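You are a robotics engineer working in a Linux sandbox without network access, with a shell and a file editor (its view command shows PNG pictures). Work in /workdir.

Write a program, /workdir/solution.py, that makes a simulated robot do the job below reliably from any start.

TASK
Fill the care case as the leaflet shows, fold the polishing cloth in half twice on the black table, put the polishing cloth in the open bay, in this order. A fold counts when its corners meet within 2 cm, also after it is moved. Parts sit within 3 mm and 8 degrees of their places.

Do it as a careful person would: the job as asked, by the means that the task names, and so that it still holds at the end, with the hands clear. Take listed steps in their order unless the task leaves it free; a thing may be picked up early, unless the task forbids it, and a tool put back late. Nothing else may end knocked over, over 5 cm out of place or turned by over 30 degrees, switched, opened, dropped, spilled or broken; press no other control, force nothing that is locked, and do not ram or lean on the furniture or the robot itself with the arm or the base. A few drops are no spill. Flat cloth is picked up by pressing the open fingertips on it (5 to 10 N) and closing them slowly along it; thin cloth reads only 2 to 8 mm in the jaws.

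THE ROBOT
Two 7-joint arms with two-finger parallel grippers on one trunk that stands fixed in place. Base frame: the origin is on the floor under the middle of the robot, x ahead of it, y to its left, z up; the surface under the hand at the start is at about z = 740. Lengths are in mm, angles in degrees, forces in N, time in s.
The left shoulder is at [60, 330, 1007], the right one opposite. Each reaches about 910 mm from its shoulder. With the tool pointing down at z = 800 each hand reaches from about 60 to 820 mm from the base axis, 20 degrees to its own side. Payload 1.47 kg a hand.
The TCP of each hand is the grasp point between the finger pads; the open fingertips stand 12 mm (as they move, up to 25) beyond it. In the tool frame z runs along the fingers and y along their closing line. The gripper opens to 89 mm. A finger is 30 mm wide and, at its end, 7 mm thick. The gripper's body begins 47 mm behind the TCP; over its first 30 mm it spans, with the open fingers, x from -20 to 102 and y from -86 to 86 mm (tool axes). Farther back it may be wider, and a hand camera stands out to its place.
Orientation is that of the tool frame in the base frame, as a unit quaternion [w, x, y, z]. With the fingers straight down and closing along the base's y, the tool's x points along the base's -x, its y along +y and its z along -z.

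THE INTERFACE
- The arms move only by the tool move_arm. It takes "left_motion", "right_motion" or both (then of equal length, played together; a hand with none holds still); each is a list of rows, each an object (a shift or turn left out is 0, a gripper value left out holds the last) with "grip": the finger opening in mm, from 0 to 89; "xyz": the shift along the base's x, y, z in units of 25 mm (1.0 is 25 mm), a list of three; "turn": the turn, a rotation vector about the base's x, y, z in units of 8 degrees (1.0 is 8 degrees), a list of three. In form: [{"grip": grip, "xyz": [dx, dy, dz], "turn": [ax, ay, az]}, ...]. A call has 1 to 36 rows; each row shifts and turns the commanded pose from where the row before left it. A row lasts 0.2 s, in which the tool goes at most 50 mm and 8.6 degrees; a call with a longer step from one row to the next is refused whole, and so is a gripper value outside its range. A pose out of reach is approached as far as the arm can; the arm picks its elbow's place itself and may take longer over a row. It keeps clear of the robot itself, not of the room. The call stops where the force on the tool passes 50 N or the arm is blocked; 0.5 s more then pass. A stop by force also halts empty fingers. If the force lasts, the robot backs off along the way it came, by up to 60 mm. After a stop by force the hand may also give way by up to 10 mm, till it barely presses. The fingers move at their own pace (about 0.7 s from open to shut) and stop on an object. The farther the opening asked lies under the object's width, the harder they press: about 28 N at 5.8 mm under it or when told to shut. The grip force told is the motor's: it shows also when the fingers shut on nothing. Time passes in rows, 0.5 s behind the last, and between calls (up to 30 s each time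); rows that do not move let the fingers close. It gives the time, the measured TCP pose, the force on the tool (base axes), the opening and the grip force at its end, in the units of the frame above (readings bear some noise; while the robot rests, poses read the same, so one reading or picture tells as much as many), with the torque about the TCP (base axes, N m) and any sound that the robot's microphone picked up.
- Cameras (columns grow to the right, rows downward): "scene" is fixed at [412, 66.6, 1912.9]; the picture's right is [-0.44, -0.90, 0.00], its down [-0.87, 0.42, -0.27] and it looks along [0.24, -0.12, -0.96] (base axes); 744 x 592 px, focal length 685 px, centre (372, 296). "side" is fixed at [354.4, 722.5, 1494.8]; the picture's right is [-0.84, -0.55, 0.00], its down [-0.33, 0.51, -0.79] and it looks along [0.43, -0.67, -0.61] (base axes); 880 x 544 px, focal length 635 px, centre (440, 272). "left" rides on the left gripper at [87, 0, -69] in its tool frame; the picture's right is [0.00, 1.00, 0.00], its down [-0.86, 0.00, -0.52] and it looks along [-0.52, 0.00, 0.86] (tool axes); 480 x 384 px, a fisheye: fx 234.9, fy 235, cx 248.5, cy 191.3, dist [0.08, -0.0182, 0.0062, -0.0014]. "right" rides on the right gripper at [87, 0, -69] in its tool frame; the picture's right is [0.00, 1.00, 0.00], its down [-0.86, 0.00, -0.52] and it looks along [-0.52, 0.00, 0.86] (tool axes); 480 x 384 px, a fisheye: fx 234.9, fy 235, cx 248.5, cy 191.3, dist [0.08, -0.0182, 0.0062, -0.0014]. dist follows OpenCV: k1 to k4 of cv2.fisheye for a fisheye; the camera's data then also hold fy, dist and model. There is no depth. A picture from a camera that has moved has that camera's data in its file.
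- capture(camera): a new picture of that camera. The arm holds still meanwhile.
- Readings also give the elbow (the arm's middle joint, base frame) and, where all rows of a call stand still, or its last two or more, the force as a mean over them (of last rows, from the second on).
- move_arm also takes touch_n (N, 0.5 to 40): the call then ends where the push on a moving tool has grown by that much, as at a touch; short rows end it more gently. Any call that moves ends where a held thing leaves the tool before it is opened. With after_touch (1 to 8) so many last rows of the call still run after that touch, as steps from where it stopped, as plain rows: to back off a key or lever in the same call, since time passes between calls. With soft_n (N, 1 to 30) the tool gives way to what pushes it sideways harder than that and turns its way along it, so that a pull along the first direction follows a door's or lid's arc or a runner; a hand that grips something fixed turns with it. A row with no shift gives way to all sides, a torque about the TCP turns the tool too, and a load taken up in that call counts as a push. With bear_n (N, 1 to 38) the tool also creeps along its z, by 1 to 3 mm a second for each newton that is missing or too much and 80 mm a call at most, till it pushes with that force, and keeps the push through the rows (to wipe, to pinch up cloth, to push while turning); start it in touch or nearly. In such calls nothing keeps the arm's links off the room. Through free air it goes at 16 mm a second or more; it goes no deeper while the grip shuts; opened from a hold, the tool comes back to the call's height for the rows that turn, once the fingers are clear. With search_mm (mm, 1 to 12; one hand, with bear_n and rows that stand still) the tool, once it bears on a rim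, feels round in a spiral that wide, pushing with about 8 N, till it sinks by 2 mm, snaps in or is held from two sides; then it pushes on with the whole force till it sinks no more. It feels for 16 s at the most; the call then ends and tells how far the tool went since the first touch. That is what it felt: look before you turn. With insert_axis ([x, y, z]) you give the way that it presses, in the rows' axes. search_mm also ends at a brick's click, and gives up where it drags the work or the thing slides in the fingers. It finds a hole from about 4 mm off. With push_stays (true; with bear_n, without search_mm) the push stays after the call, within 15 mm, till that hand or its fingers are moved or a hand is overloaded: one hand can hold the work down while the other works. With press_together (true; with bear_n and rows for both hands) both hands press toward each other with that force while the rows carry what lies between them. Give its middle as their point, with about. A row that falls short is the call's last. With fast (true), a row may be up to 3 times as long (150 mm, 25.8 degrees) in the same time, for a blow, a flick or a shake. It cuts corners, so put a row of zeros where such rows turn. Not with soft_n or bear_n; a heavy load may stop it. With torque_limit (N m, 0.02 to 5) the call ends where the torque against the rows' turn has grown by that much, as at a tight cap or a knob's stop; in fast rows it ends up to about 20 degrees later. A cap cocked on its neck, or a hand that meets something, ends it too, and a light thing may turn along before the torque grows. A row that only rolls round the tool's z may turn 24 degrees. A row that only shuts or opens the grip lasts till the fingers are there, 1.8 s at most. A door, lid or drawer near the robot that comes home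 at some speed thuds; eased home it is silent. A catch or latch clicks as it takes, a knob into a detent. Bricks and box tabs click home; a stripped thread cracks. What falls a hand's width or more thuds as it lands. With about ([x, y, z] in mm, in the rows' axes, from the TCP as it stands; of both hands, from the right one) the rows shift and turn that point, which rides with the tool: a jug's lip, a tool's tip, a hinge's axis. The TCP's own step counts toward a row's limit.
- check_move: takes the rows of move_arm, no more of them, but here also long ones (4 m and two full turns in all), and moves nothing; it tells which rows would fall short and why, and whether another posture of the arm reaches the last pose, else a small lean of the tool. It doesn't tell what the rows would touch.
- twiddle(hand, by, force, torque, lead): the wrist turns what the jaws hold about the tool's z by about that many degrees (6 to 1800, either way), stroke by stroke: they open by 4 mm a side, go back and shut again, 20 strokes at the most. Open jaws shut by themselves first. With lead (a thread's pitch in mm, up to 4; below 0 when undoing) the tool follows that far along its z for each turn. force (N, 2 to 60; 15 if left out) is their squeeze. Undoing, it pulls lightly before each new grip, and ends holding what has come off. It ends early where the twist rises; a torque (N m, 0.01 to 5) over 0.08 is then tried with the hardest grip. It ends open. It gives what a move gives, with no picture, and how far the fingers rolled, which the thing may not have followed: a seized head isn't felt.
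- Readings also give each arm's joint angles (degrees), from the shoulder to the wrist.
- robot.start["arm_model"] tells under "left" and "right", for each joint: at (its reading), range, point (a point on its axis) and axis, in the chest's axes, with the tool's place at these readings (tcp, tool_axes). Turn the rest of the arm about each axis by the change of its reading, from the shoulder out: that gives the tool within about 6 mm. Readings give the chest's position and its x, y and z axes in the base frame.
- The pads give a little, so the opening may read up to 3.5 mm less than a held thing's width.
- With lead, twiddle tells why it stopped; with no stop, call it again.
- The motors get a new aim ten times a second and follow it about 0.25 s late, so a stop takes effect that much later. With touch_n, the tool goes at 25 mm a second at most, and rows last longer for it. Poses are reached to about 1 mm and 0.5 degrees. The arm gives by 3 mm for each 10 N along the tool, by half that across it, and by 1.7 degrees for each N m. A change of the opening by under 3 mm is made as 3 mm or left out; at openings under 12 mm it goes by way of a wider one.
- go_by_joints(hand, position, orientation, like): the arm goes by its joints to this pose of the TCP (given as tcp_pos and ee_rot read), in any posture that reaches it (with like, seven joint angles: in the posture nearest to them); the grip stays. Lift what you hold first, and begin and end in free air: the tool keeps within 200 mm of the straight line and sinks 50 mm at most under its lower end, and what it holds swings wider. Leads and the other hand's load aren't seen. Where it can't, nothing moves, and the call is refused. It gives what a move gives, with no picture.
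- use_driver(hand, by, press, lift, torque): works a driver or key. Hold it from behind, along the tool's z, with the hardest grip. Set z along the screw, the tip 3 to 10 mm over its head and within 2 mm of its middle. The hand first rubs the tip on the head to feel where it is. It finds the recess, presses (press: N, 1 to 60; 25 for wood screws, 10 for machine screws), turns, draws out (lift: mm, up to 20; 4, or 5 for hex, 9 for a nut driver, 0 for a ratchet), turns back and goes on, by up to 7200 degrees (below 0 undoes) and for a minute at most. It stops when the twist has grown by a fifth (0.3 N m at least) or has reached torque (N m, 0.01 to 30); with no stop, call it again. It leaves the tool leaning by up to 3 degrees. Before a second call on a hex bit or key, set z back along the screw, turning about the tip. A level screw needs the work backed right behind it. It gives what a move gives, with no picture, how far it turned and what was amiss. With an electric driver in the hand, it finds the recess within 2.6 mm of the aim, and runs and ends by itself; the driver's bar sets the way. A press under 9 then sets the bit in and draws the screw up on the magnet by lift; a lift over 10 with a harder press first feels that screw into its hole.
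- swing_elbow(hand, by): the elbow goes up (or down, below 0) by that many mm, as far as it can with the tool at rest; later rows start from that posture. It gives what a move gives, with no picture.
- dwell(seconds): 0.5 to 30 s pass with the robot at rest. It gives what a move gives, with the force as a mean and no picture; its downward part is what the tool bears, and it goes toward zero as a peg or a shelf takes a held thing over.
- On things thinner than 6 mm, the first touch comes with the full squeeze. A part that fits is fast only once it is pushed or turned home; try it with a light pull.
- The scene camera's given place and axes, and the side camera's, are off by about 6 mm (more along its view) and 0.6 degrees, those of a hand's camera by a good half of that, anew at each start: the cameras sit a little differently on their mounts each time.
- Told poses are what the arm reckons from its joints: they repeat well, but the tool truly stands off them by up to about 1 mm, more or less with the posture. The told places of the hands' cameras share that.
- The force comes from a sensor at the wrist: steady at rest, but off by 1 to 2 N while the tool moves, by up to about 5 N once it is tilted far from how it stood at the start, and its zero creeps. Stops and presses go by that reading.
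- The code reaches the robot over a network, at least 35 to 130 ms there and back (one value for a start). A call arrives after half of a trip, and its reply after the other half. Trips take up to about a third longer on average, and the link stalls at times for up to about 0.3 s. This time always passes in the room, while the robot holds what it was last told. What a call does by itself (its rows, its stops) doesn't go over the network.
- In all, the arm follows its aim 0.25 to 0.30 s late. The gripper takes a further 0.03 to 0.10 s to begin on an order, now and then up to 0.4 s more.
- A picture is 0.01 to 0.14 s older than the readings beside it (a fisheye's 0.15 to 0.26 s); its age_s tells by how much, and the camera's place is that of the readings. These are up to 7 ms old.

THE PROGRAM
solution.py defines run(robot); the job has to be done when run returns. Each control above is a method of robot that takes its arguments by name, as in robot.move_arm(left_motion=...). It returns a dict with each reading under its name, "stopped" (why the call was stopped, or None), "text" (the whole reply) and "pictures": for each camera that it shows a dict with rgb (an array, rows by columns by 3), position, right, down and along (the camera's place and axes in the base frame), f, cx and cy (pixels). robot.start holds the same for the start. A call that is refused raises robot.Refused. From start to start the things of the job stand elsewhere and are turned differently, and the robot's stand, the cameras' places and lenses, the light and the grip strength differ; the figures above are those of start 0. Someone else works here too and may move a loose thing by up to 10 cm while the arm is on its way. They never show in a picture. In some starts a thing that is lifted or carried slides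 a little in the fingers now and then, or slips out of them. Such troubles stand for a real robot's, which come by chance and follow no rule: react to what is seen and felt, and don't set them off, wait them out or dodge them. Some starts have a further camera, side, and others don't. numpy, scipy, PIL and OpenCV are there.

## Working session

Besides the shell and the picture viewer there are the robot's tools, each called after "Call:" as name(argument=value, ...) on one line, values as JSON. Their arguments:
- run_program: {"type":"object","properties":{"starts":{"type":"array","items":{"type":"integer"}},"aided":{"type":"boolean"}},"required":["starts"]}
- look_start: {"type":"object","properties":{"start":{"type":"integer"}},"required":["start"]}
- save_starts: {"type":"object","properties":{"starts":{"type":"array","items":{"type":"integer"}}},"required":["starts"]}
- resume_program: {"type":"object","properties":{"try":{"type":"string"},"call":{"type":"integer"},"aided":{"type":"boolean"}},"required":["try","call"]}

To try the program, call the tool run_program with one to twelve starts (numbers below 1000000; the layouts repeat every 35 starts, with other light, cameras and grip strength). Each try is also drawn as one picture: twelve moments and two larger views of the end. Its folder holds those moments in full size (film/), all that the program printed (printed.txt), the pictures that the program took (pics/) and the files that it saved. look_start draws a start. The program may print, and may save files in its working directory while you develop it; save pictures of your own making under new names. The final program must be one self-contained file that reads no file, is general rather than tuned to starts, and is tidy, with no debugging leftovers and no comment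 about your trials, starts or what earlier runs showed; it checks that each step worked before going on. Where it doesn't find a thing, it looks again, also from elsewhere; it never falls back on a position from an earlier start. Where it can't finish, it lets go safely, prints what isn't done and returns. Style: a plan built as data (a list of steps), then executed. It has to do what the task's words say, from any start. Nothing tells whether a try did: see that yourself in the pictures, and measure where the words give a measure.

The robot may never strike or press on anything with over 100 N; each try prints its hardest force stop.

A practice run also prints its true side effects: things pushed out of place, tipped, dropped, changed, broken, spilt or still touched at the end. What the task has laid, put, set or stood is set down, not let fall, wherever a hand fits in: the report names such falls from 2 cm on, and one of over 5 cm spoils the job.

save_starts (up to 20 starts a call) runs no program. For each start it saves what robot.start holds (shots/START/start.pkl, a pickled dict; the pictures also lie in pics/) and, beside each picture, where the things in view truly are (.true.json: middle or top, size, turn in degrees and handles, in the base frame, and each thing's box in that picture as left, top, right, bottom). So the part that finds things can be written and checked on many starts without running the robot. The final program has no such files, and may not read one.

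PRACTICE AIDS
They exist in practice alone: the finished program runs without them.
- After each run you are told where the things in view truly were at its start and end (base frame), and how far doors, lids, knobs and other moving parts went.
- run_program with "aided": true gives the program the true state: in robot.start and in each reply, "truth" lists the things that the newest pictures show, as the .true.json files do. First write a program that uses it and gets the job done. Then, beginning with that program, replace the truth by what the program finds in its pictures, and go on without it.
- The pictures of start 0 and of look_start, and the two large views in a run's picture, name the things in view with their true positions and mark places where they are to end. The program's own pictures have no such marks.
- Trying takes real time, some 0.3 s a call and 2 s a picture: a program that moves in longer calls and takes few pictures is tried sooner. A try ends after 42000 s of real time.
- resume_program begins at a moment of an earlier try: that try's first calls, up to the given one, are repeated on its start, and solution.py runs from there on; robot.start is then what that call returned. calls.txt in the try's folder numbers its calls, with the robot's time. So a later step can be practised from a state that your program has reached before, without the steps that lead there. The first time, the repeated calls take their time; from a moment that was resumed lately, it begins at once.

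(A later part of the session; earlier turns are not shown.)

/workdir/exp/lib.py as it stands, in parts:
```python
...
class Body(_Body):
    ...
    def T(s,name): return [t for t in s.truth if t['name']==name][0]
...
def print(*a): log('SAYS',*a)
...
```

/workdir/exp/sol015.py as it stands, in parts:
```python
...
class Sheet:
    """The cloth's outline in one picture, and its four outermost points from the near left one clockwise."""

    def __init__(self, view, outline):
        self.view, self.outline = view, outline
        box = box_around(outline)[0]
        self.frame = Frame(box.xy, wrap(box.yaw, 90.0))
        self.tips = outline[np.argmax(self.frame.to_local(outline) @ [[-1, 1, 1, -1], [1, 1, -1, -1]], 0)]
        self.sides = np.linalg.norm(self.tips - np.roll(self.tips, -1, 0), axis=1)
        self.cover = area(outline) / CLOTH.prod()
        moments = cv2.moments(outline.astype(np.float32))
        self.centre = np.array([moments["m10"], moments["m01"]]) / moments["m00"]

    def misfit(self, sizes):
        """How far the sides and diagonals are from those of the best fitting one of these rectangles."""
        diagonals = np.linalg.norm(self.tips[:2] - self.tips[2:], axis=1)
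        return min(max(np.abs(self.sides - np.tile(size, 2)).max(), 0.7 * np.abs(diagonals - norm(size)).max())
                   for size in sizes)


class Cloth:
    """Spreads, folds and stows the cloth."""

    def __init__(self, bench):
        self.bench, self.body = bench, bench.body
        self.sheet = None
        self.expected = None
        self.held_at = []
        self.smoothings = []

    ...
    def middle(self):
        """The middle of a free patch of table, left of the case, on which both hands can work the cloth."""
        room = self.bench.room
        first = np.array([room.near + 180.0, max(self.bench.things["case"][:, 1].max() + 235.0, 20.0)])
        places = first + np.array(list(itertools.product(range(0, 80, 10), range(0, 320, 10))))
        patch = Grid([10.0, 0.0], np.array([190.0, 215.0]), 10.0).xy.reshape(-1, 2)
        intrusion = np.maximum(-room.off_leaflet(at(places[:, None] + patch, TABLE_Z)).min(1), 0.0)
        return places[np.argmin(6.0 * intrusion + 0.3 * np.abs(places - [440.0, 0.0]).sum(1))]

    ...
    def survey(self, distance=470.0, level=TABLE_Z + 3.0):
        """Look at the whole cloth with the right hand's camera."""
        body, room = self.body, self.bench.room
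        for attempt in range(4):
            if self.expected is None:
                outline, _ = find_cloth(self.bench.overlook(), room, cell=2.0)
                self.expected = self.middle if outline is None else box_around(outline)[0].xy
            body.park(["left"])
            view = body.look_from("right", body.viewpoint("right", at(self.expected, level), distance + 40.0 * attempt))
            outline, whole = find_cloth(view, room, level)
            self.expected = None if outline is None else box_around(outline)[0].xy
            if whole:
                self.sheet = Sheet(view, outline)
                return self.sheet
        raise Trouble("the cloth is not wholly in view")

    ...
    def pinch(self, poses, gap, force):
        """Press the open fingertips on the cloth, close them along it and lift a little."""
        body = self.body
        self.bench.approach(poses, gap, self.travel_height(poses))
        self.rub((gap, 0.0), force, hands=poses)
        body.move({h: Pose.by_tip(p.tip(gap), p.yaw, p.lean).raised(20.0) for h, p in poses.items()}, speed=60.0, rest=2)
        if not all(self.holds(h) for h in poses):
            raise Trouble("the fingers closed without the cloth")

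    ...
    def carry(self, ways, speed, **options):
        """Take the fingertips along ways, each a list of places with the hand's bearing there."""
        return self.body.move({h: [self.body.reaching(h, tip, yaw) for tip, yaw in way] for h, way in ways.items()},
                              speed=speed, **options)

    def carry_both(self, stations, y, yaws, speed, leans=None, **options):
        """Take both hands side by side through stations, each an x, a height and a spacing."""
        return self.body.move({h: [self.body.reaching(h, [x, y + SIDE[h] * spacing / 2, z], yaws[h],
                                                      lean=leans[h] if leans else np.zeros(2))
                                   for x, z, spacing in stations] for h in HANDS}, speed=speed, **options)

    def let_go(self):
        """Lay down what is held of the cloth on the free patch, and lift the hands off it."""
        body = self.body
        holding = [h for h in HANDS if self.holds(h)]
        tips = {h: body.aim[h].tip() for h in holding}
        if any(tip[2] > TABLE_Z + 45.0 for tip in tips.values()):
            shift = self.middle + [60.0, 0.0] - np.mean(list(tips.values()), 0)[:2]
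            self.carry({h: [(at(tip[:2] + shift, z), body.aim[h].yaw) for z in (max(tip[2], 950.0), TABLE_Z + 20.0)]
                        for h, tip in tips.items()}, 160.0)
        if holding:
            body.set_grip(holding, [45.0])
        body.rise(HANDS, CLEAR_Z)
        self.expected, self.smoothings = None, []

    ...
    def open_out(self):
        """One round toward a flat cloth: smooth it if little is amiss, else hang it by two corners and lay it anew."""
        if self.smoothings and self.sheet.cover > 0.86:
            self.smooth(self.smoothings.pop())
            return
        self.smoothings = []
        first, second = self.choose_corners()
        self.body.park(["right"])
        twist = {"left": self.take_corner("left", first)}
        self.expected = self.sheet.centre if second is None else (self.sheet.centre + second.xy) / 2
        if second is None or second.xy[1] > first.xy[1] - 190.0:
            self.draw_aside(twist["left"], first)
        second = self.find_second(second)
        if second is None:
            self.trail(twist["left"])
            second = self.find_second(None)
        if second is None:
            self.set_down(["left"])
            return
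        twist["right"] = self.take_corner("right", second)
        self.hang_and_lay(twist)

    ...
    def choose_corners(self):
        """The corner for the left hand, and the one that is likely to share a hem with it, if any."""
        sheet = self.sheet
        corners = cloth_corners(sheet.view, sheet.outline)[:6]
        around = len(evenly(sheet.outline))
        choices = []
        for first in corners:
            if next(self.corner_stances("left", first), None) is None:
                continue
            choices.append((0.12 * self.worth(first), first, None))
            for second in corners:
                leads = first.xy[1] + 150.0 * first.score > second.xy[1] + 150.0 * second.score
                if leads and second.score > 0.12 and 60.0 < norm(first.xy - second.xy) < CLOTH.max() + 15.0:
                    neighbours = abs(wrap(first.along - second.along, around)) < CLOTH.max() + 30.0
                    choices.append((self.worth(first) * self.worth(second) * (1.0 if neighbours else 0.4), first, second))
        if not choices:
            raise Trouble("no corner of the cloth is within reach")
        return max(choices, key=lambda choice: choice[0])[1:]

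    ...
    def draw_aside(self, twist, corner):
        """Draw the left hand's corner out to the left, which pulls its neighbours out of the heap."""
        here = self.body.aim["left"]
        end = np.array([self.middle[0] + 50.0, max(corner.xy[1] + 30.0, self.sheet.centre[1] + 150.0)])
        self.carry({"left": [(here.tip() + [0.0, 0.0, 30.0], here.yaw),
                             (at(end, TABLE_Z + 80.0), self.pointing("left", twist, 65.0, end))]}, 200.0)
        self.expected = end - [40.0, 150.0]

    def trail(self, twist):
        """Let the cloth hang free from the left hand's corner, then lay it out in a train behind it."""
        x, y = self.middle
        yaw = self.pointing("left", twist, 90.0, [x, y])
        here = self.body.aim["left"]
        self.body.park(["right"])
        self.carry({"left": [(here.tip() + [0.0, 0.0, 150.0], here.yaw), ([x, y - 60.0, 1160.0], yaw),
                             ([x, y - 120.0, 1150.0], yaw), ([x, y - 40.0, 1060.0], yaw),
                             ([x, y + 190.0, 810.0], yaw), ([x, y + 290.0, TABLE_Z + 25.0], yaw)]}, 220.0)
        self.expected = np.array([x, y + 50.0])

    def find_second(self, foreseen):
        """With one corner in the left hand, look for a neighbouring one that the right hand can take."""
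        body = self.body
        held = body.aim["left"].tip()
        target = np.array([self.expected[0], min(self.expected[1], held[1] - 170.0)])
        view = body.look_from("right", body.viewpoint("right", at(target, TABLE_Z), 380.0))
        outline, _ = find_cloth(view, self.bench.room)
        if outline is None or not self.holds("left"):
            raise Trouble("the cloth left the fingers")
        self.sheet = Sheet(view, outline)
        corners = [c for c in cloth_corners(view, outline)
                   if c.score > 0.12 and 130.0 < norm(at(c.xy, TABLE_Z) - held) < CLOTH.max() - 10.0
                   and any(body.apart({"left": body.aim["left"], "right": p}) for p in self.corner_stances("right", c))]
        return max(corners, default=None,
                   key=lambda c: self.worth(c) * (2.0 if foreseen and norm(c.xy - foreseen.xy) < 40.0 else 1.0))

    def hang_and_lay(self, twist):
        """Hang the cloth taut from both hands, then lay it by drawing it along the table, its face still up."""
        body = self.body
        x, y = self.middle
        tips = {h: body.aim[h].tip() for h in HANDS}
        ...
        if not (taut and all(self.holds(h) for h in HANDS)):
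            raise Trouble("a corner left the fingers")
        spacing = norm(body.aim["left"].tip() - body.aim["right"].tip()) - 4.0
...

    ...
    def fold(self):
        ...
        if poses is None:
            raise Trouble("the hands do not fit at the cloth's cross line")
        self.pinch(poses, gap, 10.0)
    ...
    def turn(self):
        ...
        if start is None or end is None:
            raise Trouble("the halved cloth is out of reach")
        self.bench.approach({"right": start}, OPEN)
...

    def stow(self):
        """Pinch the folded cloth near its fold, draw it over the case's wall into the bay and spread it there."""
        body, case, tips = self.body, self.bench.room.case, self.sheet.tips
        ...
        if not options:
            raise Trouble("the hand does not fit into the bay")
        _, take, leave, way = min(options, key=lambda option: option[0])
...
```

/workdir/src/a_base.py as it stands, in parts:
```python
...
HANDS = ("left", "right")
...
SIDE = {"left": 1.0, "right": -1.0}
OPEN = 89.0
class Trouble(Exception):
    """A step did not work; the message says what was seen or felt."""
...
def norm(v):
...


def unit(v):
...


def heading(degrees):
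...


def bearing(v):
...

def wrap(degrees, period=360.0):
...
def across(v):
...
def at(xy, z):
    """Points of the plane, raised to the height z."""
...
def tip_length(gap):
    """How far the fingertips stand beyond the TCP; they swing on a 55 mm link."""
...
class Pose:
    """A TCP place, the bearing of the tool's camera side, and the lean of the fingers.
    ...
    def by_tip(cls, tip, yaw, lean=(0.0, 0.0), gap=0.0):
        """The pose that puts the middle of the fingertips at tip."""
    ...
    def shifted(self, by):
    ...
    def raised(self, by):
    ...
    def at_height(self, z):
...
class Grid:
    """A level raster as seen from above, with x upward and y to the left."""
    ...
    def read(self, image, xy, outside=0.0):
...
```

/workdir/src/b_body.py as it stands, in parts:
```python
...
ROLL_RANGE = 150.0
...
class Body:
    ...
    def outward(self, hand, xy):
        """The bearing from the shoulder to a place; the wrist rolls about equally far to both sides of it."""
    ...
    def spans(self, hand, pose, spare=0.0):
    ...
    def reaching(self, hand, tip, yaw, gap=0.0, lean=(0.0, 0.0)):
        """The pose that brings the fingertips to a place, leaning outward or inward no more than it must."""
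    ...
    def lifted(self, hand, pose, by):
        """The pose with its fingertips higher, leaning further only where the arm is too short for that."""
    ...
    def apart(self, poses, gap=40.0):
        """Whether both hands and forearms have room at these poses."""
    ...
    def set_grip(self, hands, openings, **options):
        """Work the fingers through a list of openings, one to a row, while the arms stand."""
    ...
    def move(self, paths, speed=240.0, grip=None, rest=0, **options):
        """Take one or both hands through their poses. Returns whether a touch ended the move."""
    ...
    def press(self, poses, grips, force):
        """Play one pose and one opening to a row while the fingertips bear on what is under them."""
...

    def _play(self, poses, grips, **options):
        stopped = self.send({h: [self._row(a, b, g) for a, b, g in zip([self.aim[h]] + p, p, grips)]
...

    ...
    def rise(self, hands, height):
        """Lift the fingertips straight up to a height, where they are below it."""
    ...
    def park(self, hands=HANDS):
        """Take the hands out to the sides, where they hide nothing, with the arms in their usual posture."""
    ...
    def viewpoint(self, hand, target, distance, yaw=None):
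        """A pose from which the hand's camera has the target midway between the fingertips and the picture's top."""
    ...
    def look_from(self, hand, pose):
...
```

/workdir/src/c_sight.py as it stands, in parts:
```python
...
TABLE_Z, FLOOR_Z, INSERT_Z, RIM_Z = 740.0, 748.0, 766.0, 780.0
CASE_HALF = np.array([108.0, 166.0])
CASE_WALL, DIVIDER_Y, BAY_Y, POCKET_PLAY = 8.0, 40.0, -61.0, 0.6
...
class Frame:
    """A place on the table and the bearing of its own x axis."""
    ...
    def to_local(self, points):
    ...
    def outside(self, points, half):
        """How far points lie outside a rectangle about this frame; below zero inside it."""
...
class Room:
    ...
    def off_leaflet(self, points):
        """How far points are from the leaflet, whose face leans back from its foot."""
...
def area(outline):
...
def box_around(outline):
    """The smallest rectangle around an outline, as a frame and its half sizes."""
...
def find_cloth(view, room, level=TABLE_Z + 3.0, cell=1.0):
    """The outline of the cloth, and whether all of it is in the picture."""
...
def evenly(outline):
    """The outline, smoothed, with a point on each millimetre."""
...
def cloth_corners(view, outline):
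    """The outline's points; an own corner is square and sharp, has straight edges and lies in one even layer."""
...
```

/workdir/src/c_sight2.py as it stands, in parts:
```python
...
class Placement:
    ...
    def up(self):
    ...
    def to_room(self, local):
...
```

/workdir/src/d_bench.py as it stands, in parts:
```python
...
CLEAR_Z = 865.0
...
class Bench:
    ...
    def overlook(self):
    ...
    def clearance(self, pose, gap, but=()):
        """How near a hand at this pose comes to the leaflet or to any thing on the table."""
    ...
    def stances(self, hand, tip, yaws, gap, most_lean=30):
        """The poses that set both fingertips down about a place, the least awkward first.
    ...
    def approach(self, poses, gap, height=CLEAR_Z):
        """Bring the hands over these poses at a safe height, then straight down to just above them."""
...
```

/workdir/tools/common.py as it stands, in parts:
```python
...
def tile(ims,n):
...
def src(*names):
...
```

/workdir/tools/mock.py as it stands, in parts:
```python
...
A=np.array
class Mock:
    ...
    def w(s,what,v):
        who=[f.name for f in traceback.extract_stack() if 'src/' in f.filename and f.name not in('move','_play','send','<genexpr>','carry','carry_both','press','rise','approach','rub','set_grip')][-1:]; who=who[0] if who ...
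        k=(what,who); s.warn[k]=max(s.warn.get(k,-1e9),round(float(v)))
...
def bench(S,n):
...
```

```bash
cd /workdir; cp src/f_cloth.py exp/old_cloth.py; cat > src/f_cloth.py <<'EOF'


# ---------------------------------------------------------------- the cloth

CLOTH = np.array([294.5, 315.0])
CLOTH_Z = TABLE_Z + 1.0
CORNER_GAP, CORNER_FORCE, CORNER_DEPTH, CORNER_MARGIN = 48.0, 7.0, 38.0, 17.0
HANG_Z = 1050.0
FINGER_END = 7.0
FOLD_LEAN = 22.0
FOLD_GAPS = [lambda depth: 0.247 * depth, lambda depth: 86.0]
FOLD_FORCES = [10.0, 11.0]
SWEEP2 = False
PRESS1 = False
SCOOP_LEAN, SCOOP_PUSH = 32.0, 22.0


class Sheet:
    """The cloth's outline in one picture, and its four outermost points from the near left one clockwise."""

    def __init__(self, view, outline):
        self.view, self.outline = view, outline
        box = box_around(outline)[0]
        self.frame = Frame(box.xy, wrap(box.yaw, 90.0))
        self.tips = outline[np.argmax(self.frame.to_local(outline) @ [[-1, 1, 1, -1], [1, 1, -1, -1]], 0)]
        self.sides = np.linalg.norm(self.tips - np.roll(self.tips, -1, 0), axis=1)
        self.cover = area(outline) / CLOTH.prod()
        moments = cv2.moments(outline.astype(np.float32))
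        self.centre = np.array([moments["m10"], moments["m01"]]) / moments["m00"]

    def misfit(self, sizes):
        """How far the sides and diagonals are from those of the best fitting one of these rectangles."""
        diagonals = np.linalg.norm(self.tips[:2] - self.tips[2:], axis=1)
        return min(max(np.abs(self.sides - np.tile(size, 2)).max(), 0.7 * np.abs(diagonals - norm(size)).max())
                   for size in sizes)


@dataclass(frozen=True)
class Hold:
    """A way to pinch a corner, the hand's bearing once the cloth hangs, and the way (along x) in which it is laid."""
    pose: Pose
    yaw: float
    way: float
    cost: float


class Cloth:
    """Spreads, folds and stows the cloth."""

    def __init__(self, bench):
        self.bench, self.body = bench, bench.body
        self.sheet = None
        self.expected = None
        self.doubtful = []
        self.smoothings = []

    @cached_property
    def middle(self):
        """The middle of a free patch of table, left of the case, on which both hands can work the cloth."""
        room = self.bench.room
        first = np.array([room.near + 180.0, max(self.bench.things["case"][:, 1].max() + 235.0, 20.0)])
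        places = first + np.array(list(itertools.product(range(0, 80, 10), range(0, 320, 10))))
        patch = Grid([10.0, 0.0], np.array([190.0, 215.0]), 10.0).xy.reshape(-1, 2)
        intrusion = np.maximum(-room.off_leaflet(at(places[:, None] + patch, TABLE_Z)).min(1), 0.0)
        return places[np.argmin(6.0 * intrusion + 0.3 * np.abs(places - [440.0, 0.0]).sum(1))]

    @property
    def bay(self):
        case = self.bench.room.case
        return Frame(case.to_room([0.0, BAY_Y]), case.yaw)

    # -- looking

    def survey(self, distance=470.0, level=TABLE_Z + 3.0):
        """Look at the whole cloth with the right hand's camera."""
        body, room = self.body, self.bench.room
        for attempt in range(4):
            if self.expected is None:
                outline, _ = find_cloth(self.bench.overlook(), room, cell=2.0)
                self.expected = self.middle if outline is None else box_around(outline)[0].xy
            body.park(["left"])
            view = body.look_from("right", body.viewpoint("right", at(self.expected, level), distance + 40.0 * attempt))
            outline, whole = find_cloth(view, room, level)
            self.expected = None if outline is None else box_around(outline)[0].xy
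            if whole:
                self.sheet = Sheet(view, outline)
                return self.sheet
        raise Trouble("the cloth is not wholly in view")

    def lies_flat(self):
        return self.survey().misfit([CLOTH, CLOTH[::-1]]) < (4.0 if self.smoothings else 8.0)

    def lies_halved(self):
        return self.survey(420.0, TABLE_Z + 5.0).misfit([CLOTH / [2, 1] - 3.0, CLOTH[::-1] / [2, 1] - 3.0]) < 12.0

    def lies_lengthwise(self):
        return self.survey(420.0, TABLE_Z + 5.0).misfit([CLOTH / [1, 2] - 3.0, CLOTH[::-1] / [1, 2] - 3.0]) < 13.0

    def lies_quartered(self):
        return self.survey(300.0, TABLE_Z + 8.0).misfit([CLOTH / 2 - 3.0, CLOTH[::-1] / 2 - 3.0]) < 15.0

    def lies_in_bay(self):
        return self.bay.outside(self.survey(300.0, FLOOR_Z + 8.0).outline, CASE_HALF[0] - CASE_WALL).max() < 4.0

    # -- handling

    def rub(self, gap, stages, force):
        """Bear on the cloth while the hands go through stages, each an opening and the poses at its end."""
        poses, grips = {h: [self.body.aim[h]] for h in stages[0][1]}, [gap]
        for end_gap, ends in stages:
            begins, begin_gap = {h: p[-1] for h, p in poses.items()}, grips[-1]
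            count = max(abs(end_gap - begin_gap) / 7.7, *(max(norm(p.pos[:2] - begins[h].pos[:2]) / 10.0,
                                                              abs(p.yaw - begins[h].yaw) / 5.0) for h, p in ends.items()))
            for share in np.linspace(0.0, 1.0, int(np.clip(np.ceil(count), 2, 28 // len(stages))) + 1)[1:]:
                grips.append(begin_gap + share * (end_gap - begin_gap))
                for hand, end in ends.items():
                    poses[hand].append(begins[hand].toward(end.at_height(begins[hand].pos[2]), share))
        self.body.press({h: [p.raised(tip_length(g)) for p, g in zip(way + way[-1:] * 2, grips + grips[-1:] * 2)]
                         for h, way in poses.items()}, grips + grips[-1:] * 2, force)

    def pinch(self, poses, gap, force):
        """Press the open fingertips on the cloth, close them along it and lift a little."""
        body = self.body
        self.bench.approach(poses, gap, self.travel_height(poses))
        self.rub(gap, [(0.0, poses)], force)
        body.move({h: Pose.by_tip(p.tip(gap), p.yaw, p.lean).raised(20.0) for h, p in poses.items()}, speed=60.0, rest=2)
        if not all(self.holds(h) for h in poses):
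            raise Trouble("the fingers closed without the cloth")

    def travel_height(self, poses):
        from_afar = any(norm(self.body.aim[h].pos[:2] - p.pos[:2]) > 100.0 for h, p in poses.items())
        return CLEAR_Z if from_afar else TABLE_Z + 60.0

    def holds(self, hand):
        return 0.7 < self.body.gap(hand) < 22.0

    def carry(self, ways, speed, **options):
        """Take the fingertips along ways, each a list of places with the hand's bearing there."""
        return self.body.move({h: [self.body.reaching(h, tip, yaw) for tip, yaw in way] for h, way in ways.items()},
                              speed=speed, **options)

    def carry_both(self, stations, y, yaws, speed, leans=None, **options):
        """Take both hands side by side through stations, each an x, a height and a spacing."""
        return self.body.move({h: [self.body.reaching(h, [x, y + SIDE[h] * spacing / 2, z], yaws[h],
                                                      lean=leans[h] if leans else np.zeros(2))
                                   for x, z, spacing in stations] for h in HANDS}, speed=speed, **options)

    def let_go(self):
        """Lay down what is held of the cloth on the free patch, and lift the hands off it."""
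        body = self.body
        self.expected, self.smoothings = None, []
        tips = {h: body.aim[h].tip() for h in HANDS if self.holds(h)}
        try:
            if any(tip[2] > TABLE_Z + 45.0 for tip in tips.values()):
                here, there = np.mean(list(tips.values()), 0)[:2], self.middle + [60.0, 0.0]
                way = [(here, 950.0), (there - [130.0, 0.0], 950.0), (there, TABLE_Z + 20.0)]
                self.carry({h: [(at(tip[:2] + xy - here, z), body.aim[h].yaw) for xy, z in way] for h, tip in tips.items()}, 160.0)
        finally:
            if tips:
                body.set_grip(list(tips), [45.0])
        body.rise(HANDS, CLEAR_Z)

    # -- spreading it

    def open_out(self):
        """One round toward a flat cloth: smooth it if little is amiss, else hang it by two corners and lay it anew."""
        if self.smoothings and self.sheet.cover > 0.86:
            self.smooth(self.smoothings.pop(0))
            return
        self.smoothings = []
        if self.bench.room.case.outside(self.sheet.centre, CASE_HALF) < 0.0:
            self.fetch()
            return
        holds, foreseen = self.choose_holds()
        if "right" not in holds:
            self.body.park(["right"])
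        self.doubtful += [hold.pose.tip()[:2] for hold in holds.values()]
        self.pinch({h: hold.pose for h, hold in holds.items()}, CORNER_GAP, CORNER_FORCE)
        if foreseen:
            self.draw_aside(holds["left"])
            holds |= self.take_second(foreseen)
        spacing = self.hang(holds) if "right" in holds else None
        if spacing is None:
            self.trail(holds["left"])
            holds = {"left": holds["left"]} | self.take_second(None)
            spacing = self.hang(holds) if "right" in holds else None
        if spacing is None:
            self.trail(holds["left"]) if "right" in holds else None
            self.set_down(["left"], heading(90.0))
        else:
            self.lay(holds, spacing)

    def fetch(self):
        """Take the cloth out of the case and back to the free patch."""
        yaws = [(0, self.bay.yaw + turn) for turn in range(0, 360, 90)]
        spots = (at(xy, FLOOR_Z + 1.0) for xy in np.linspace(self.sheet.centre, self.bay.xy, 4))
        pose = next((p for spot in spots for p in self.bench.stances("right", spot, yaws, CORNER_GAP)), None)
        if pose is None:
            raise Trouble("the hand does not fit into the bay")
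        self.pinch({"right": pose}, CORNER_GAP, CORNER_FORCE)
        self.carry({"right": [(at(pose.tip(), 1080.0), pose.yaw), (at(self.middle - [0.0, 100.0], 1080.0), pose.yaw),
                              (at(self.middle + [0.0, 90.0], TABLE_Z + 25.0), pose.yaw)]}, 200.0)
        self.set_down(["right"], heading(90.0))

    def corner_holds(self, hand, corner, toward):
        """The ways to pinch a corner whose hem toward the other hand leaves it about this way, the best first.

        A ridge along that hem lets the cloth hang widest and is easily spread again.
        """
        hem, side = sorted((heading(bearing(-corner.out) + turn) for turn in (45.0, -45.0)), key=lambda way: -way @ toward)
        turn = wrap(-SIDE[hand] * 90.0 - bearing(hem))
        way = -heading(bearing(side) + turn)[0]
        out = self.body.outward(hand, self.middle + [0.0, SIDE[hand] * 130.0])
        for cost, closing, inset in ((0.0, side, CORNER_DEPTH * side + CORNER_MARGIN * hem),
                                     (0.5, hem, CORNER_DEPTH * hem + CORNER_MARGIN * side), (0.6, corner.out, -46.0 * corner.out)):
            yaws = sorted((wrap(bearing(closing) + turn + quarter) for quarter in (90.0, -90.0)), key=lambda yaw: -SIDE[hand] * yaw)
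            for yaw in yaws:
                pose = next(self.bench.stances(hand, at(corner.xy + inset, CLOTH_Z), [(0, yaw - turn)], CORNER_GAP, 21), None)
                if pose and abs(pose.yaw + turn - out) < ROLL_RANGE:
                    yield Hold(pose, pose.yaw + turn, way, cost)

    def worth(self, corner):
        """A corner that was just held is often bunched, and one on a fold is none of the cloth's own."""
        return (corner.score + 0.02) * (0.35 if any(norm(corner.xy - xy) < 65.0 for xy in self.doubtful) else 1.0)

    def kinship(self, first, second):
        """How likely two corners share a hem."""
        distance = norm(first.xy - second.xy)
        around = abs(wrap(first.along - second.along, len(evenly(self.sheet.outline))))
        if not 60.0 < distance < CLOTH.max() + 12.0:
            return 0.0
        return 1.5 if CLOTH.min() - 25.0 < distance and around < CLOTH.max() + 20.0 else 1.0 if around < CLOTH.max() + 30.0 else 0.4

    def hanging_poses(self, holds, spacing):
        way = 1.0 if sum(hold.way for hold in holds.values()) > -1.0 else -1.0
        x, y = self.middle
        return way, {h: self.body.reaching(h, [x - 90.0 * way, y + SIDE[h] * spacing / 2, HANG_Z + 10.0], holds[h].yaw) for h in HANDS}

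    def go_together(self, holds):
        """Whether the hands keep clear of each other from these holds up to where the cloth hangs."""
        ends = self.hanging_poses(holds, 240.0)[1]
        return all(self.body.apart({h: holds[h].pose.toward(ends[h], share) for h in HANDS}, CORNER_GAP * (share == 0.0))
                   for share in np.linspace(0.0, 1.0, 5))

    def choose_holds(self):
        """Holds for both hands; or one for the left hand, with the corner that the right one is to take after it."""
        corners = sorted(cloth_corners(self.sheet.view, self.sheet.outline), key=self.worth, reverse=True)[:5]
        choices = []
        for first in corners:
            for hold in itertools.islice(self.corner_holds("left", first, heading(-70.0)), 1):
                choices.append((0.2 * self.worth(first), {"left": hold}, None))
            for second in corners:
                value = self.worth(first) * self.worth(second) * self.kinship(first, second)
                toward = unit(second.xy - first.xy)
                if value < 0.03 or toward[1] > 0.6:
                    continue
                lefts = list(self.corner_holds("left", first, toward))
                choices += [(0.6 * value * (1.0 - 0.3 * hold.cost) * (1.0 + 0.1 * hold.way + 0.1 * first.score), {"left": hold}, second)
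                            for hold in lefts[:1]]
                for pair in itertools.product(lefts, self.corner_holds("right", second, -toward)):
                    if self.go_together(dict(zip(HANDS, pair))):
                        choices.append((value * np.prod([1.0 - 0.6 * hold.cost + 0.05 * hold.way for hold in pair]),
                                        dict(zip(HANDS, pair)), None))
        if not choices:
            raise Trouble("no corner of the cloth is within reach")
        return max(choices, key=lambda choice: choice[0])[1:]

    def draw_aside(self, hold):
        """Draw the left hand's corner out to the left, which pulls its neighbours out of the heap."""
        here = self.body.aim["left"]
        end = np.array([self.middle[0] + 50.0 * hold.way, max(here.pos[1] + 30.0, self.sheet.centre[1] + 130.0)])
        self.carry({"left": [(here.tip() + [0.0, 0.0, 30.0], here.yaw), (at(end, TABLE_Z + 80.0), hold.yaw)]}, 200.0)
        self.expected = end - [40.0 * hold.way, 150.0]

    def trail(self, hold):
        """Let the cloth hang free from the left hand's corner, then lay it out in a train behind it."""
        x, y = self.middle
        here = self.body.aim["left"]
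        out = self.body.outward("left", [x, y + 100.0])
        yaw = float(np.clip(hold.yaw + 45.0 * hold.way, out - 125.0, out + 125.0))
        self.body.park(["right"])
        self.carry({"left": [(at(here.tip(), max(here.tip()[2], 910.0)), here.yaw), ([x, y - 60.0, 1160.0], yaw),
                             ([x, y - 120.0, 1150.0], yaw), ([x, y - 40.0, 1060.0], yaw),
                             ([x, y + 190.0, 810.0], yaw), ([x, y + 290.0, TABLE_Z + 25.0], yaw)]}, 220.0)
        self.expected, self.doubtful = np.array([x, y + 50.0]), []

    def take_second(self, foreseen):
        """With one corner in the left hand, look for a neighbouring one and pinch it with the right hand."""
        body = self.body
        held = body.aim["left"].tip()
        target = np.array([self.expected[0], min(self.expected[1], held[1] - 170.0)])
        view = body.look_from("right", body.viewpoint("right", at(target, TABLE_Z), 380.0))
        outline, _ = find_cloth(view, self.bench.room)
        if outline is None or not self.holds("left"):
            raise Trouble("the cloth left the fingers")
        self.sheet = Sheet(view, outline)
        choices = [(self.worth(c) * (1.0 - 0.3 * hold.cost) * (1.5 if foreseen and norm(c.xy - foreseen.xy) < 40.0 else 1.0), hold)
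                   for c in cloth_corners(view, outline) if c.score > 0.12 and 130.0 < norm(at(c.xy, TABLE_Z) - held) < CLOTH.max()
                   for hold in self.corner_holds("right", c, unit(held[:2] - c.xy))
                   if body.apart({"left": body.aim["left"], "right": hold.pose}, CORNER_GAP)]
        if not choices:
            return {}
        hold = max(choices, key=lambda choice: choice[0])[1]
        self.pinch({"right": hold.pose}, CORNER_GAP, CORNER_FORCE)
        return {"right": hold}

    def hang(self, holds):
        """Hang the cloth taut between the hands and return their spacing; let go of a corner that shares no hem."""
        body = self.body
        spacing = float(np.clip(norm(body.aim["left"].tip() - body.aim["right"].tip()) - 5.0, 160.0, 240.0))
        while spacing < 250.0 and not body.apart(self.hanging_poses(holds, spacing)[1], 5.0):
            spacing += 10.0
        poses = self.hanging_poses(holds, spacing)[1]
        body.move({h: [body.lifted(h, body.aim[h], 70.0), poses[h]] for h in HANDS})
        taut = body.move(self.hanging_poses(holds, CLOTH.max() + 5.0)[1], speed=25.0, touch_n=2.0)
        if not self.holds("left"):
            raise Trouble("a corner left the fingers")
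        if taut and self.holds("right"):
            return norm(body.aim["left"].tip() - body.aim["right"].tip()) - 4.0
        body.move(poses)
        body.set_grip("right", [50.0])
        return None

    def lay(self, holds, spacing):
        """Lay the hanging cloth by drawing it along the table, its face still up."""
        x, y = self.middle
        way = self.hanging_poses(holds, spacing)[0]
        start, end = (x - 225.0, x + 85.0) if way > 0 else (x + 185.0, self.bench.room.near + 90.0)
        slope = [(start, HANG_Z), (start + way * 25.0, 995.0), (end - way * 75.0, 805.0), (end, TABLE_Z + 26.0),
                 (end - way * 28.0, TABLE_Z + 9.0)]
        self.carry_both([(s, z, spacing) for s, z in slope], y, {h: holds[h].yaw for h in HANDS}, 200.0)
        self.set_down(HANDS, np.array([way, 0.0]))
        self.smoothings = [way, -way, way]

    def set_down(self, hands, way):
        """Spread the pinched ridges under light pressure, then draw the cloth on a little, which takes the slack out."""
        body = self.body
        self.doubtful = [body.aim[h].tip()[:2] + 30.0 * way for h in hands]
        body.move({h: body.aim[h].raised(TABLE_Z + 6.0 - body.aim[h].tip()[2]) for h in hands}, speed=80.0)
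        closings = {h: heading(body.aim[h].yaw + 90.0) for h in hands}
        spread = {h: body.aim[h].shifted(at(c * (c @ way) * CORNER_GAP / 2, 0.0)) for h, c in closings.items()}
        drawn = {h: p.shifted(at(28.0 * way + [0.0, SIDE[h] * 5.0], 0.0)) for h, p in spread.items()}
        within = all(body.spans(h, p.raised(10.0)) for h, p in drawn.items())
        self.rub(0.0, [(CORNER_GAP, spread), (CORNER_GAP, drawn if within else spread)], 4.0)
        body.rise(hands, TABLE_Z + 80.0)
        self.expected = self.middle

    def smooth(self, way):
        """Press on the two far or the two near corners and draw them outward, which takes the slack out."""
        tips = self.sheet.tips
        ends, backs = (tips[[1, 2]], tips[[0, 3]]) if way > 0 else (tips[[0, 3]], tips[[1, 2]])
        length = min(28.0, ends[:, 0].min() - self.bench.room.near - 8.0)
        poses, pulled = {}, {}
        for hand, tip, other, back in zip(HANDS, ends, ends[::-1], backs):
            spot = at(tip + 20.0 * unit(self.sheet.centre - tip), CLOTH_Z)
            pull = at(length * unit(unit(tip - back) + 0.35 * unit(tip - other)), 0.0)
            pulled[hand] = self.body.reaching(hand, spot + pull + [0.0, 0.0, 25.0], SIDE[hand] * 60.0).raised(-25.0)
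            poses[hand] = pulled[hand].shifted(-pull)
        if length > 8.0 and min(self.bench.clearance(p, 0.0) for p in pulled.values()) > 3.0:
            self.bench.approach(poses, 0.0)
            self.rub(0.0, [(0.0, pulled)], 3.0)
            self.body.rise(HANDS, TABLE_Z + 60.0)

    # -- folding it

    def fold(self, second):
        """Pinch the cloth's cross line at both ends, lift it so that the halves hang together, and lay it down."""
        body = self.body
        tips, depth = self.sheet.tips, self.sheet.sides[[0, 2]].mean()
        depth = CLOTH[np.argmin(np.abs(CLOTH - depth - 2.0))]
        line = tips[:2].mean(0) - tips[2:].mean(0)
        spacing, gap = max(norm(line) - 32.0, 120.0), FOLD_GAPS[second](depth)
        options = [self.bench.stances(h, at(tips.mean(0) + SIDE[h] * unit(line) * spacing / 2, CLOTH_Z),
                                      [(0, bearing(line)), (0, bearing(-line))], gap) for h in HANDS]
        pairs = sorted(itertools.product(*(itertools.islice(o, 20) for o in options)),
                       key=lambda pair: sum(norm(p.lean) ** 2 for p in pair))
        poses = next((dict(zip(HANDS, p)) for p in pairs if body.apart(dict(zip(HANDS, p)), gap)), None)
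        if poses is None:
            raise Trouble("the hands do not fit at the cloth's cross line")
        self.smoothings = []
        self.pinch(poses, gap, FOLD_FORCES[second])
        x, y = self.middle
        leg, end = depth / 2 - max(gap / 2 - 8.0, 15.0), x - 70.0
        yaws = {h: poses[h].yaw + 90.0 - bearing(line) for h in HANDS}
        leans = {h: poses[h].lean + [FOLD_LEAN, 0.0] for h in HANDS}

        def follow(stations, **options):
            self.carry_both([(end + s, TABLE_Z + z, spacing) for s, z in stations], y, yaws, 120.0, leans, **options)

        body.move({h: body.lifted(h, body.aim[h], leg + 5.0) for h in HANDS}, speed=120.0)
        follow([(215.0, leg + 25.0)], rest=2)
        follow([(200.0, leg + 2.0), (155.0, leg - 12.0), (110.0, leg - 42.0), (60.0, leg - 85.0), (15.0, 14.0), (0.0, 12.0)])
        body.set_grip(HANDS, [26.0])
        if second and not SWEEP2:
            follow([(-18.0, 56.0), (-25.0, 80.0)])
        else:
            follow([(-18.0, 20.0), (-48.0, 22.0), (-55.0, 80.0)])
        if PRESS1 and not second:
            poses = {h: Pose.by_tip([end - 20.0, y + SIDE[h] * 88.0, CLOTH_Z], 0.0, gap=76.0) for h in HANDS}
            self.bench.approach(poses, 76.0, TABLE_Z + 70.0)
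            self.rub(76.0, [(76.0, poses)], 3.0)
            body.rise(HANDS, TABLE_Z + 60.0)
        self.expected = np.array([end + 45.0, y])
        self.doubtful = [[end - 20.0, y + side * spacing / 2] for side in (1.0, -1.0)] + [[end + 110.0, y - spacing / 2]] * second

    def slide(self, start, end):
        """Press the right hand's open fingertips on the cloth and slide it on the table."""
        self.bench.approach({"right": start}, OPEN)
        self.rub(OPEN, [(OPEN, {"right": end})], 4.0)
        self.body.rise(["right"], TABLE_Z + 60.0)
        self.expected = end.tip(OPEN)[:2]

    def turn(self):
        """Turn the halved cloth on the table, its folded edge to the right."""
        sheet = self.sheet
        lengthwise = sheet.sides[0] > sheet.sides[1]
        turn = 90.0 * (not lengthwise) - sheet.frame.yaw
        turn += np.clip(turn, -7.0, 7.0) * (not lengthwise)
        start = next(self.bench.stances("right", at(sheet.tips.mean(0), CLOTH_Z), [(0, 97.0 - turn)], OPEN), None)
        end = next(self.bench.stances("right", at(self.middle, CLOTH_Z), [(0, 97.0)], OPEN), None)
        if start is None or end is None:
            raise Trouble("the halved cloth is out of reach")
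        self.slide(start, end)
        self.doubtful = [self.middle + [s, -70.0] for s in (140.0, -140.0)]

    # -- stowing it

    def scoop(self, edge=False):
        """Run one finger along the table under the folded edge, then close the other one down on it."""
        body, tips = self.body, self.sheet.tips
        forward = unit(tips[[1, 2]].mean(0) - tips[[0, 3]].mean(0))
        spine = tips[[0, 3]].mean(0)
        yaw, lean = bearing(forward) + 90.0, np.radians(SCOOP_LEAN)
        closing = at(np.cos(lean) * forward, np.sin(lean))

        def pose(under, height, gap):
            lower = at(spine + under * forward, TABLE_Z + FINGER_END * np.sin(lean) + 0.3 + height)
            return Pose.by_tip(lower + closing * gap / 2, yaw, SCOOP_LEAN * forward, gap)

        if edge:
            over = self.bench.room.near - spine[0]
            way = [(over - 30.0, -32.0, OPEN), (over - 18.0, -32.0, OPEN), (over - 6.0, -32.0, OPEN), (over - 6.0, -24.0, 81.0),
                   (over - 6.0, -16.0, 73.0), (over - 6.0, -8.0, 65.0), (over - 6.0, 0.0, 57.0)]
            push = over - 2.0
        else:
            push = SCOOP_PUSH
            way = [(-10.0, 4.0, 56.0)] + [(under, 0.0, 56.0) for under in np.linspace(-10.0, push, 5)]
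        self.bench.approach({"right": pose(*way[0]).raised(-4.0)}, way[0][2])
        body.work({"right": [pose(*w) for w in way]}, [w[2] for w in way])
        self.watch()
        way = [(push, 0.0, gap) for gap in np.linspace(50.0, 15.0, 6)] + [(push - 1.0, 2.0, 7.0), (push - 2.0, 4.0, 0.0), (push - 2.0, 4.0, 0.0)]
        body.work({"right": [pose(*w) for w in way]}, [w[2] for w in way])
        self.watch()
        body.move({"right": pose(push - 2.0, 30.0, 0.0)}, speed=60.0, rest=2)
        if not self.holds("right"):
            raise Trouble("the fingers closed without the cloth")

    def watch(self):
        pass

    def bay_landing(self, yaw_near):
        """The way in which the cloth is drawn into the bay, and the hand's pose at its end; the fingers trail."""
        body, options = self.body, []
        for turn, quarter, lean in itertools.product((0.0, 90.0, 180.0), (90.0, -90.0), range(-15, 26, 5)):
            way = heading(self.bay.yaw + turn)
            tip = at(self.bay.xy + 48.0 * way, FLOOR_Z + 12.0)
            out = body.outward("right", tip)
            yaw = out + wrap(bearing(way) + quarter - out)
            pose = body.reaching("right", tip + [0.0, 0.0, 30.0], yaw, lean=-lean * way).raised(-30.0)
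            if (abs(yaw - out) < ROLL_RANGE and pose.lean @ heading(out) < 26.0 and body.spans("right", pose)
                    and min(self.bench.clearance(pose.shifted(at(s * way, z)), 26.0) for s, z in ((0.0, 0.0), (20.0, 8.0), (-110.0, 10.0))) > 3.0):
                options.append((abs(pose.lean @ way + 22.0) + abs(pose.lean @ across(way)) + abs(yaw - yaw_near) / 40.0, way, pose))
        if not options:
            raise Trouble("the hand does not fit into the bay")
        return min(options, key=lambda option: option[0])[1:]

    def stow(self, edge=False):
        """Take the folded cloth by its fold, draw it over the case's wall into the bay and leave it there."""
        body = self.body
        way, leave = self.bay_landing(90.0)
        self.scoop(edge)
        here = body.aim["right"]

        def pose(along, z):
            return body.lifted("right", leave.shifted(at(along * way, 0.0)), z - leave.tip()[2])

        body.move({"right": body.lifted("right", here.shifted([70.0, 0.0, 0.0]), 135.0)}, speed=120.0, rest=2)
        self.watch()
        high = RIM_Z + 160.0
        body.move({"right": [body.lifted("right", body.aim["right"], high - body.aim["right"].tip()[2]), pose(-200.0, high)]}, speed=160.0)
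        body.move({"right": [pose(-190.0, RIM_Z + 100.0), pose(-150.0, RIM_Z + 35.0), pose(-105.0, RIM_Z - 5.0),
                             pose(-60.0, FLOOR_Z + 14.0), leave]}, speed=100.0)
        if not self.holds("right"):
            raise Trouble("the cloth left the fingers")
        body.set_grip("right", [26.0])
        body.move({"right": [pose(20.0, FLOOR_Z + 22.0), pose(24.0, FLOOR_Z + 60.0), pose(24.0, CLEAR_Z)]}, speed=120.0)
        self.expected = self.bay.xy

    def stow_ridge(self):
        """Pinch the folded cloth near its fold, draw it over the case's wall into the bay and spread it there."""
        body, tips = self.body, self.sheet.tips
        forward = unit(tips[[0, 3]].mean(0) - tips[[1, 2]].mean(0))
        depth = CLOTH[np.argmax(np.abs(CLOTH / 2 - self.sheet.sides[[1, 3]].mean()))] / 2
        gap, from_end = 86.0, 5.0 * depth / 8
        spot = tips[[1, 2]].mean(0) + from_end * forward
        options = []
        for side in (90.0, -90.0):
            take = next(self.bench.stances("right", at(spot, CLOTH_Z), [(0, bearing(forward) + side)], gap), None)
            for turn in (0.0, 90.0, 180.0) if take else ():
                way = heading(self.bay.yaw + turn)
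                leave = next(self.bench.stances("right", at(self.bay.xy + (from_end - depth / 2 + 8.0) * way, FLOOR_Z + 1.0),
                                                [(0, bearing(way) + side)], gap), None)
                if leave:
                    options.append((norm(leave.lean) + norm(take.lean) + abs(leave.yaw - take.yaw) / 60.0, take, leave, way))
        if not options:
            raise Trouble("the hand does not fit into the bay")
        _, take, leave, way = min(options, key=lambda option: option[0])
        self.pinch({"right": take}, gap, 12.0)
        self.watch()
        ridge = leave.tip(gap)[:2] - way * (gap / 2 - 7.0)
        slope = [(-140.0, 900.0), (-125.0, RIM_Z + 26.0), (-45.0, RIM_Z + 14.0), (22.0, FLOOR_Z + 30.0)]
        self.carry({"right": [(at(take.tip(gap), 900.0), take.yaw), (at(ridge + slope[0][0] * way, 900.0), leave.yaw)]}, 160.0)
        down = Pose.by_tip(at(ridge, leave.tip(gap)[2] + 11.0), leave.yaw, leave.lean)
        body.move({"right": [body.reaching("right", at(ridge + s * way, z), leave.yaw) for s, z in slope[1:]] + [down]},
                  speed=100.0)
        if not self.holds("right"):
            raise Trouble("the cloth left the fingers")
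        self.rub(14.0, [(gap, {"right": leave})], 8.0)
        body.rise(["right"], CLEAR_Z)
        self.expected = self.bay.xy
EOF
python - <<'EOF'
import re
p='/workdir/src/b_body.py'; s=open(p).read()
s=s.replace('''    def _play(self, poses, grips, **options):''','''    def work(self, poses, grips):
        """Play one pose and one opening to a row."""
        self._play(poses, list(grips))

    def _play(self, poses, grips, **options):''')
open(p,'w').write(s)
EOF
cat > tools/t_cloth.py <<'EOF'
from mock import *
import time
S=src()
def rect(c,h,yaw): return S.Frame(A(c,float),yaw).to_room(A([[-1,1],[1,1],[1,-1],[-1,-1]])*h)
for n in (map(int,sys.argv[1:]) if sys.argv[1:] else range(35)):
    M,W=bench(S,n); C=S.Cloth(W); S.PRESS1=n%2; t0=time.time()
    W.things['bottle']=W.room.case.to_room(A([[-70+17*np.cos(a),130+17*np.sin(a),z] for a in np.arange(0,6.3,.5) for z in range(780,847,11)]))
    W.things['vial']=W.room.case.to_room(A([[-80+11*np.cos(a),66+11*np.sin(a),z] for a in np.arange(0,6.3,.5) for z in range(780,809,7)]))
    out=[]; ch=C.choose_holds
    def chh():
        r=ch(); out.append(''.join(f'{h[0]}({x.cost},{x.way:.0f},{x.yaw:.0f})' for h,x in r[0].items())+('+' if r[1] else '')); return r
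    C.choose_holds=chh
    def step(name,f):
        try: r=f(); out.append(f'{name}={r}') if r is not None and r is not True and not isinstance(r,np.bool_) or r==False else 0
        except S.Trouble as e: out.append(f'{name}:{e}'); C.let_go()
    c=A(M.T['polishing cloth']['own_corners'])[:,:2]; m=A(M.T['polishing cloth']['centre'][:2])
    M.poly=A([c[2],c[2]+[-60,60],m+[30,130],m+[-40,130],c[3]+[55,55],c[3],c[3]+[70,-70],c[2]+[-60,-60]])
    step('look',lambda:C.lies_flat() or None); step('heap',C.open_out)
    M.poly=rect(C.middle+[-10,0],A([140,150]),3); C.smoothings=[1]
    step('look',lambda:C.lies_flat() or None); step('smooth',C.open_out); C.doubtful=list(M.poly[1:3]); step('look',lambda:C.lies_flat() or None); step('relay',C.open_out)
    step('look',lambda:C.lies_flat() or None); step('smooth',C.open_out); C.smoothings=[];C.doubtful=list(M.poly[[0,3]]); step('look',lambda:C.lies_flat() or None); step('relay',C.open_out)
    step('trail',lambda:C.trail(S.Hold(None,90,1,0)) and None); step('letgo',C.let_go)
    M.poly=rect(C.middle+[10,0],S.CLOTH/2,4); step('flat',C.lies_flat); step('fold1',lambda:C.fold(False))
    M.poly=rect(C.middle+[-20,0],S.CLOTH/[4,2]-1.5,2); step('halved',C.lies_halved); step('turn',C.turn)
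    M.poly=rect(C.middle+[0,0],S.CLOTH[::-1]/[2,4]-1.5,-4); step('long',C.lies_lengthwise); step('fold2',lambda:C.fold(True))
    M.poly=rect(C.middle+[-20,0],S.CLOTH/4-1.5,2); step('quart',C.lies_quartered); step('stow',C.stow)
    step('quart',C.lies_quartered); step('ridge',C.stow_ridge)
    M.poly=rect(W.room.case.to_room([0,-61]),S.CLOTH/4,W.room.case.yaw); step('inbay',C.lies_in_bay); step('fetch',C.open_out)
    print(n,W.room.near,C.middle.round(),round(time.time()-t0),out,{f'{a}@{b}':v for (a,b),v in M.warn.items()},flush=True)
EOF
sed -i "s/'rub','set_grip')/'rub','set_grip','work','follow','<dictcomp>')/; s/s.held\*(\"bear_n\" in o and m\[0\]\[\"grip\"\]>20)/s.held*(m[0][\"grip\"]>20 and len(m)>3)/" tools/mock.py
cd tools; (timeout 500 python t_cloth.py 0 1 3 4 6 8 9 > /tmp/a.txt 2>&1 &) ; timeout 500 python t_cloth.py 29 12 13 17 20 34 2 > /tmp/b.txt 2>&1; cat /tmp/a.txt /tmp/b.txt
```

```text
0 445.0 [625.  33.] 8 ['l(0.0,-1,-90)+', 'l(0.0,-1,90)r(0.0,-1,-90)', 'l(0.0,1,90)r(0.0,1,-90)'] {'close@hang': 1, 'close@pinch': 1, 'right stretch@stow_ridge': 654, 'right stretch@set_down': 645}
1 395.0 [575.  94.] 7 ['l(0.0,-1,90)r(0.0,1,-90)', 'l(0.0,-1,90)r(0.0,-1,-90)', 'l(0.0,1,90)r(0.0,1,-90)'] {'left roll@park': 174}
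3 295.0 [475. 221.] 7 ['l(0.0,1,90)r(0.0,1,-90)', 'l(0.0,-1,90)r(0.0,-1,-90)', 'l(0.0,1,90)r(0.0,1,-90)'] {'left roll@park': 175, 'close@fold': 1, 'close@park': 1, 'right stretch@set_down': 649}
4 295.0 [475.  20.] 7 ['l(0.0,1,90)r(0.0,1,-90)', 'l(0.0,-1,90)r(0.0,-1,-90)', 'l(0.0,1,90)r(0.0,1,-90)'] {}
6 345.0 [525.  20.] 7 ['l(0.0,-1,90)r(0.0,1,-90)', 'l(0.0,-1,90)r(0.0,-1,-90)', 'l(0.0,1,90)r(0.0,1,-90)'] {'right roll@park': 176}
8 395.0 [575. 154.] 7 ['l(0.0,1,90)r(0.0,1,90)', 'l(0.0,-1,90)r(0.0,-1,-90)', 'l(0.0,1,90)r(0.0,1,-90)'] {}
29 195.0 [435.  20.] 7 ['l(0.0,1,90)r(0.0,1,-90)', 'l(0.0,-1,90)r(0.0,-1,-90)', 'l(0.0,1,90)r(0.0,1,-90)'] {}
12 345.0 [525.  20.] 6 ['l(0.0,1,90)r(0.0,1,-90)', 'l(0.0,-1,90)r(0.0,-1,-90)', 'l(0.0,1,90)r(0.0,1,-90)'] {}
13 345.0 [525.  66.] 7 ['l(0.0,1,90)r(0.0,1,90)', 'l(0.0,-1,90)r(0.0,-1,-90)', 'l(0.0,1,90)r(0.0,1,-90)'] {}
17 395.0 [575. 174.] 7 ['l(0.0,1,90)r(0.0,1,-90)', 'l(0.0,-1,90)r(0.0,-1,-90)', 'l(0.0,1,90)r(0.0,1,-90)'] {'right stretch@set_down': 641}
20 295.0 [475.  75.] 7 ['l(0.0,1,90)r(0.0,1,-90)', 'l(0.0,-1,90)r(0.0,-1,-90)', 'l(0.0,1,90)r(0.0,1,-90)'] {}
34 445.0 [625.  59.] 7 ['l(0.0,1,90)r(0.0,-1,-90)', 'l(0.0,-1,90)r(0.0,-1,-90)', 'l(0.0,1,90)r(0.0,1,-90)'] {'right stretch@set_down': 647}
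2 445.0 [625.  28.] 7 ['l(0.0,1,90)r(0.0,1,90)', 'l(0.0,-1,90)r(0.0,-1,-90)', 'l(0.0,1,90)r(0.0,1,-90)'] {'right stretch@stow_ridge': 645}
```

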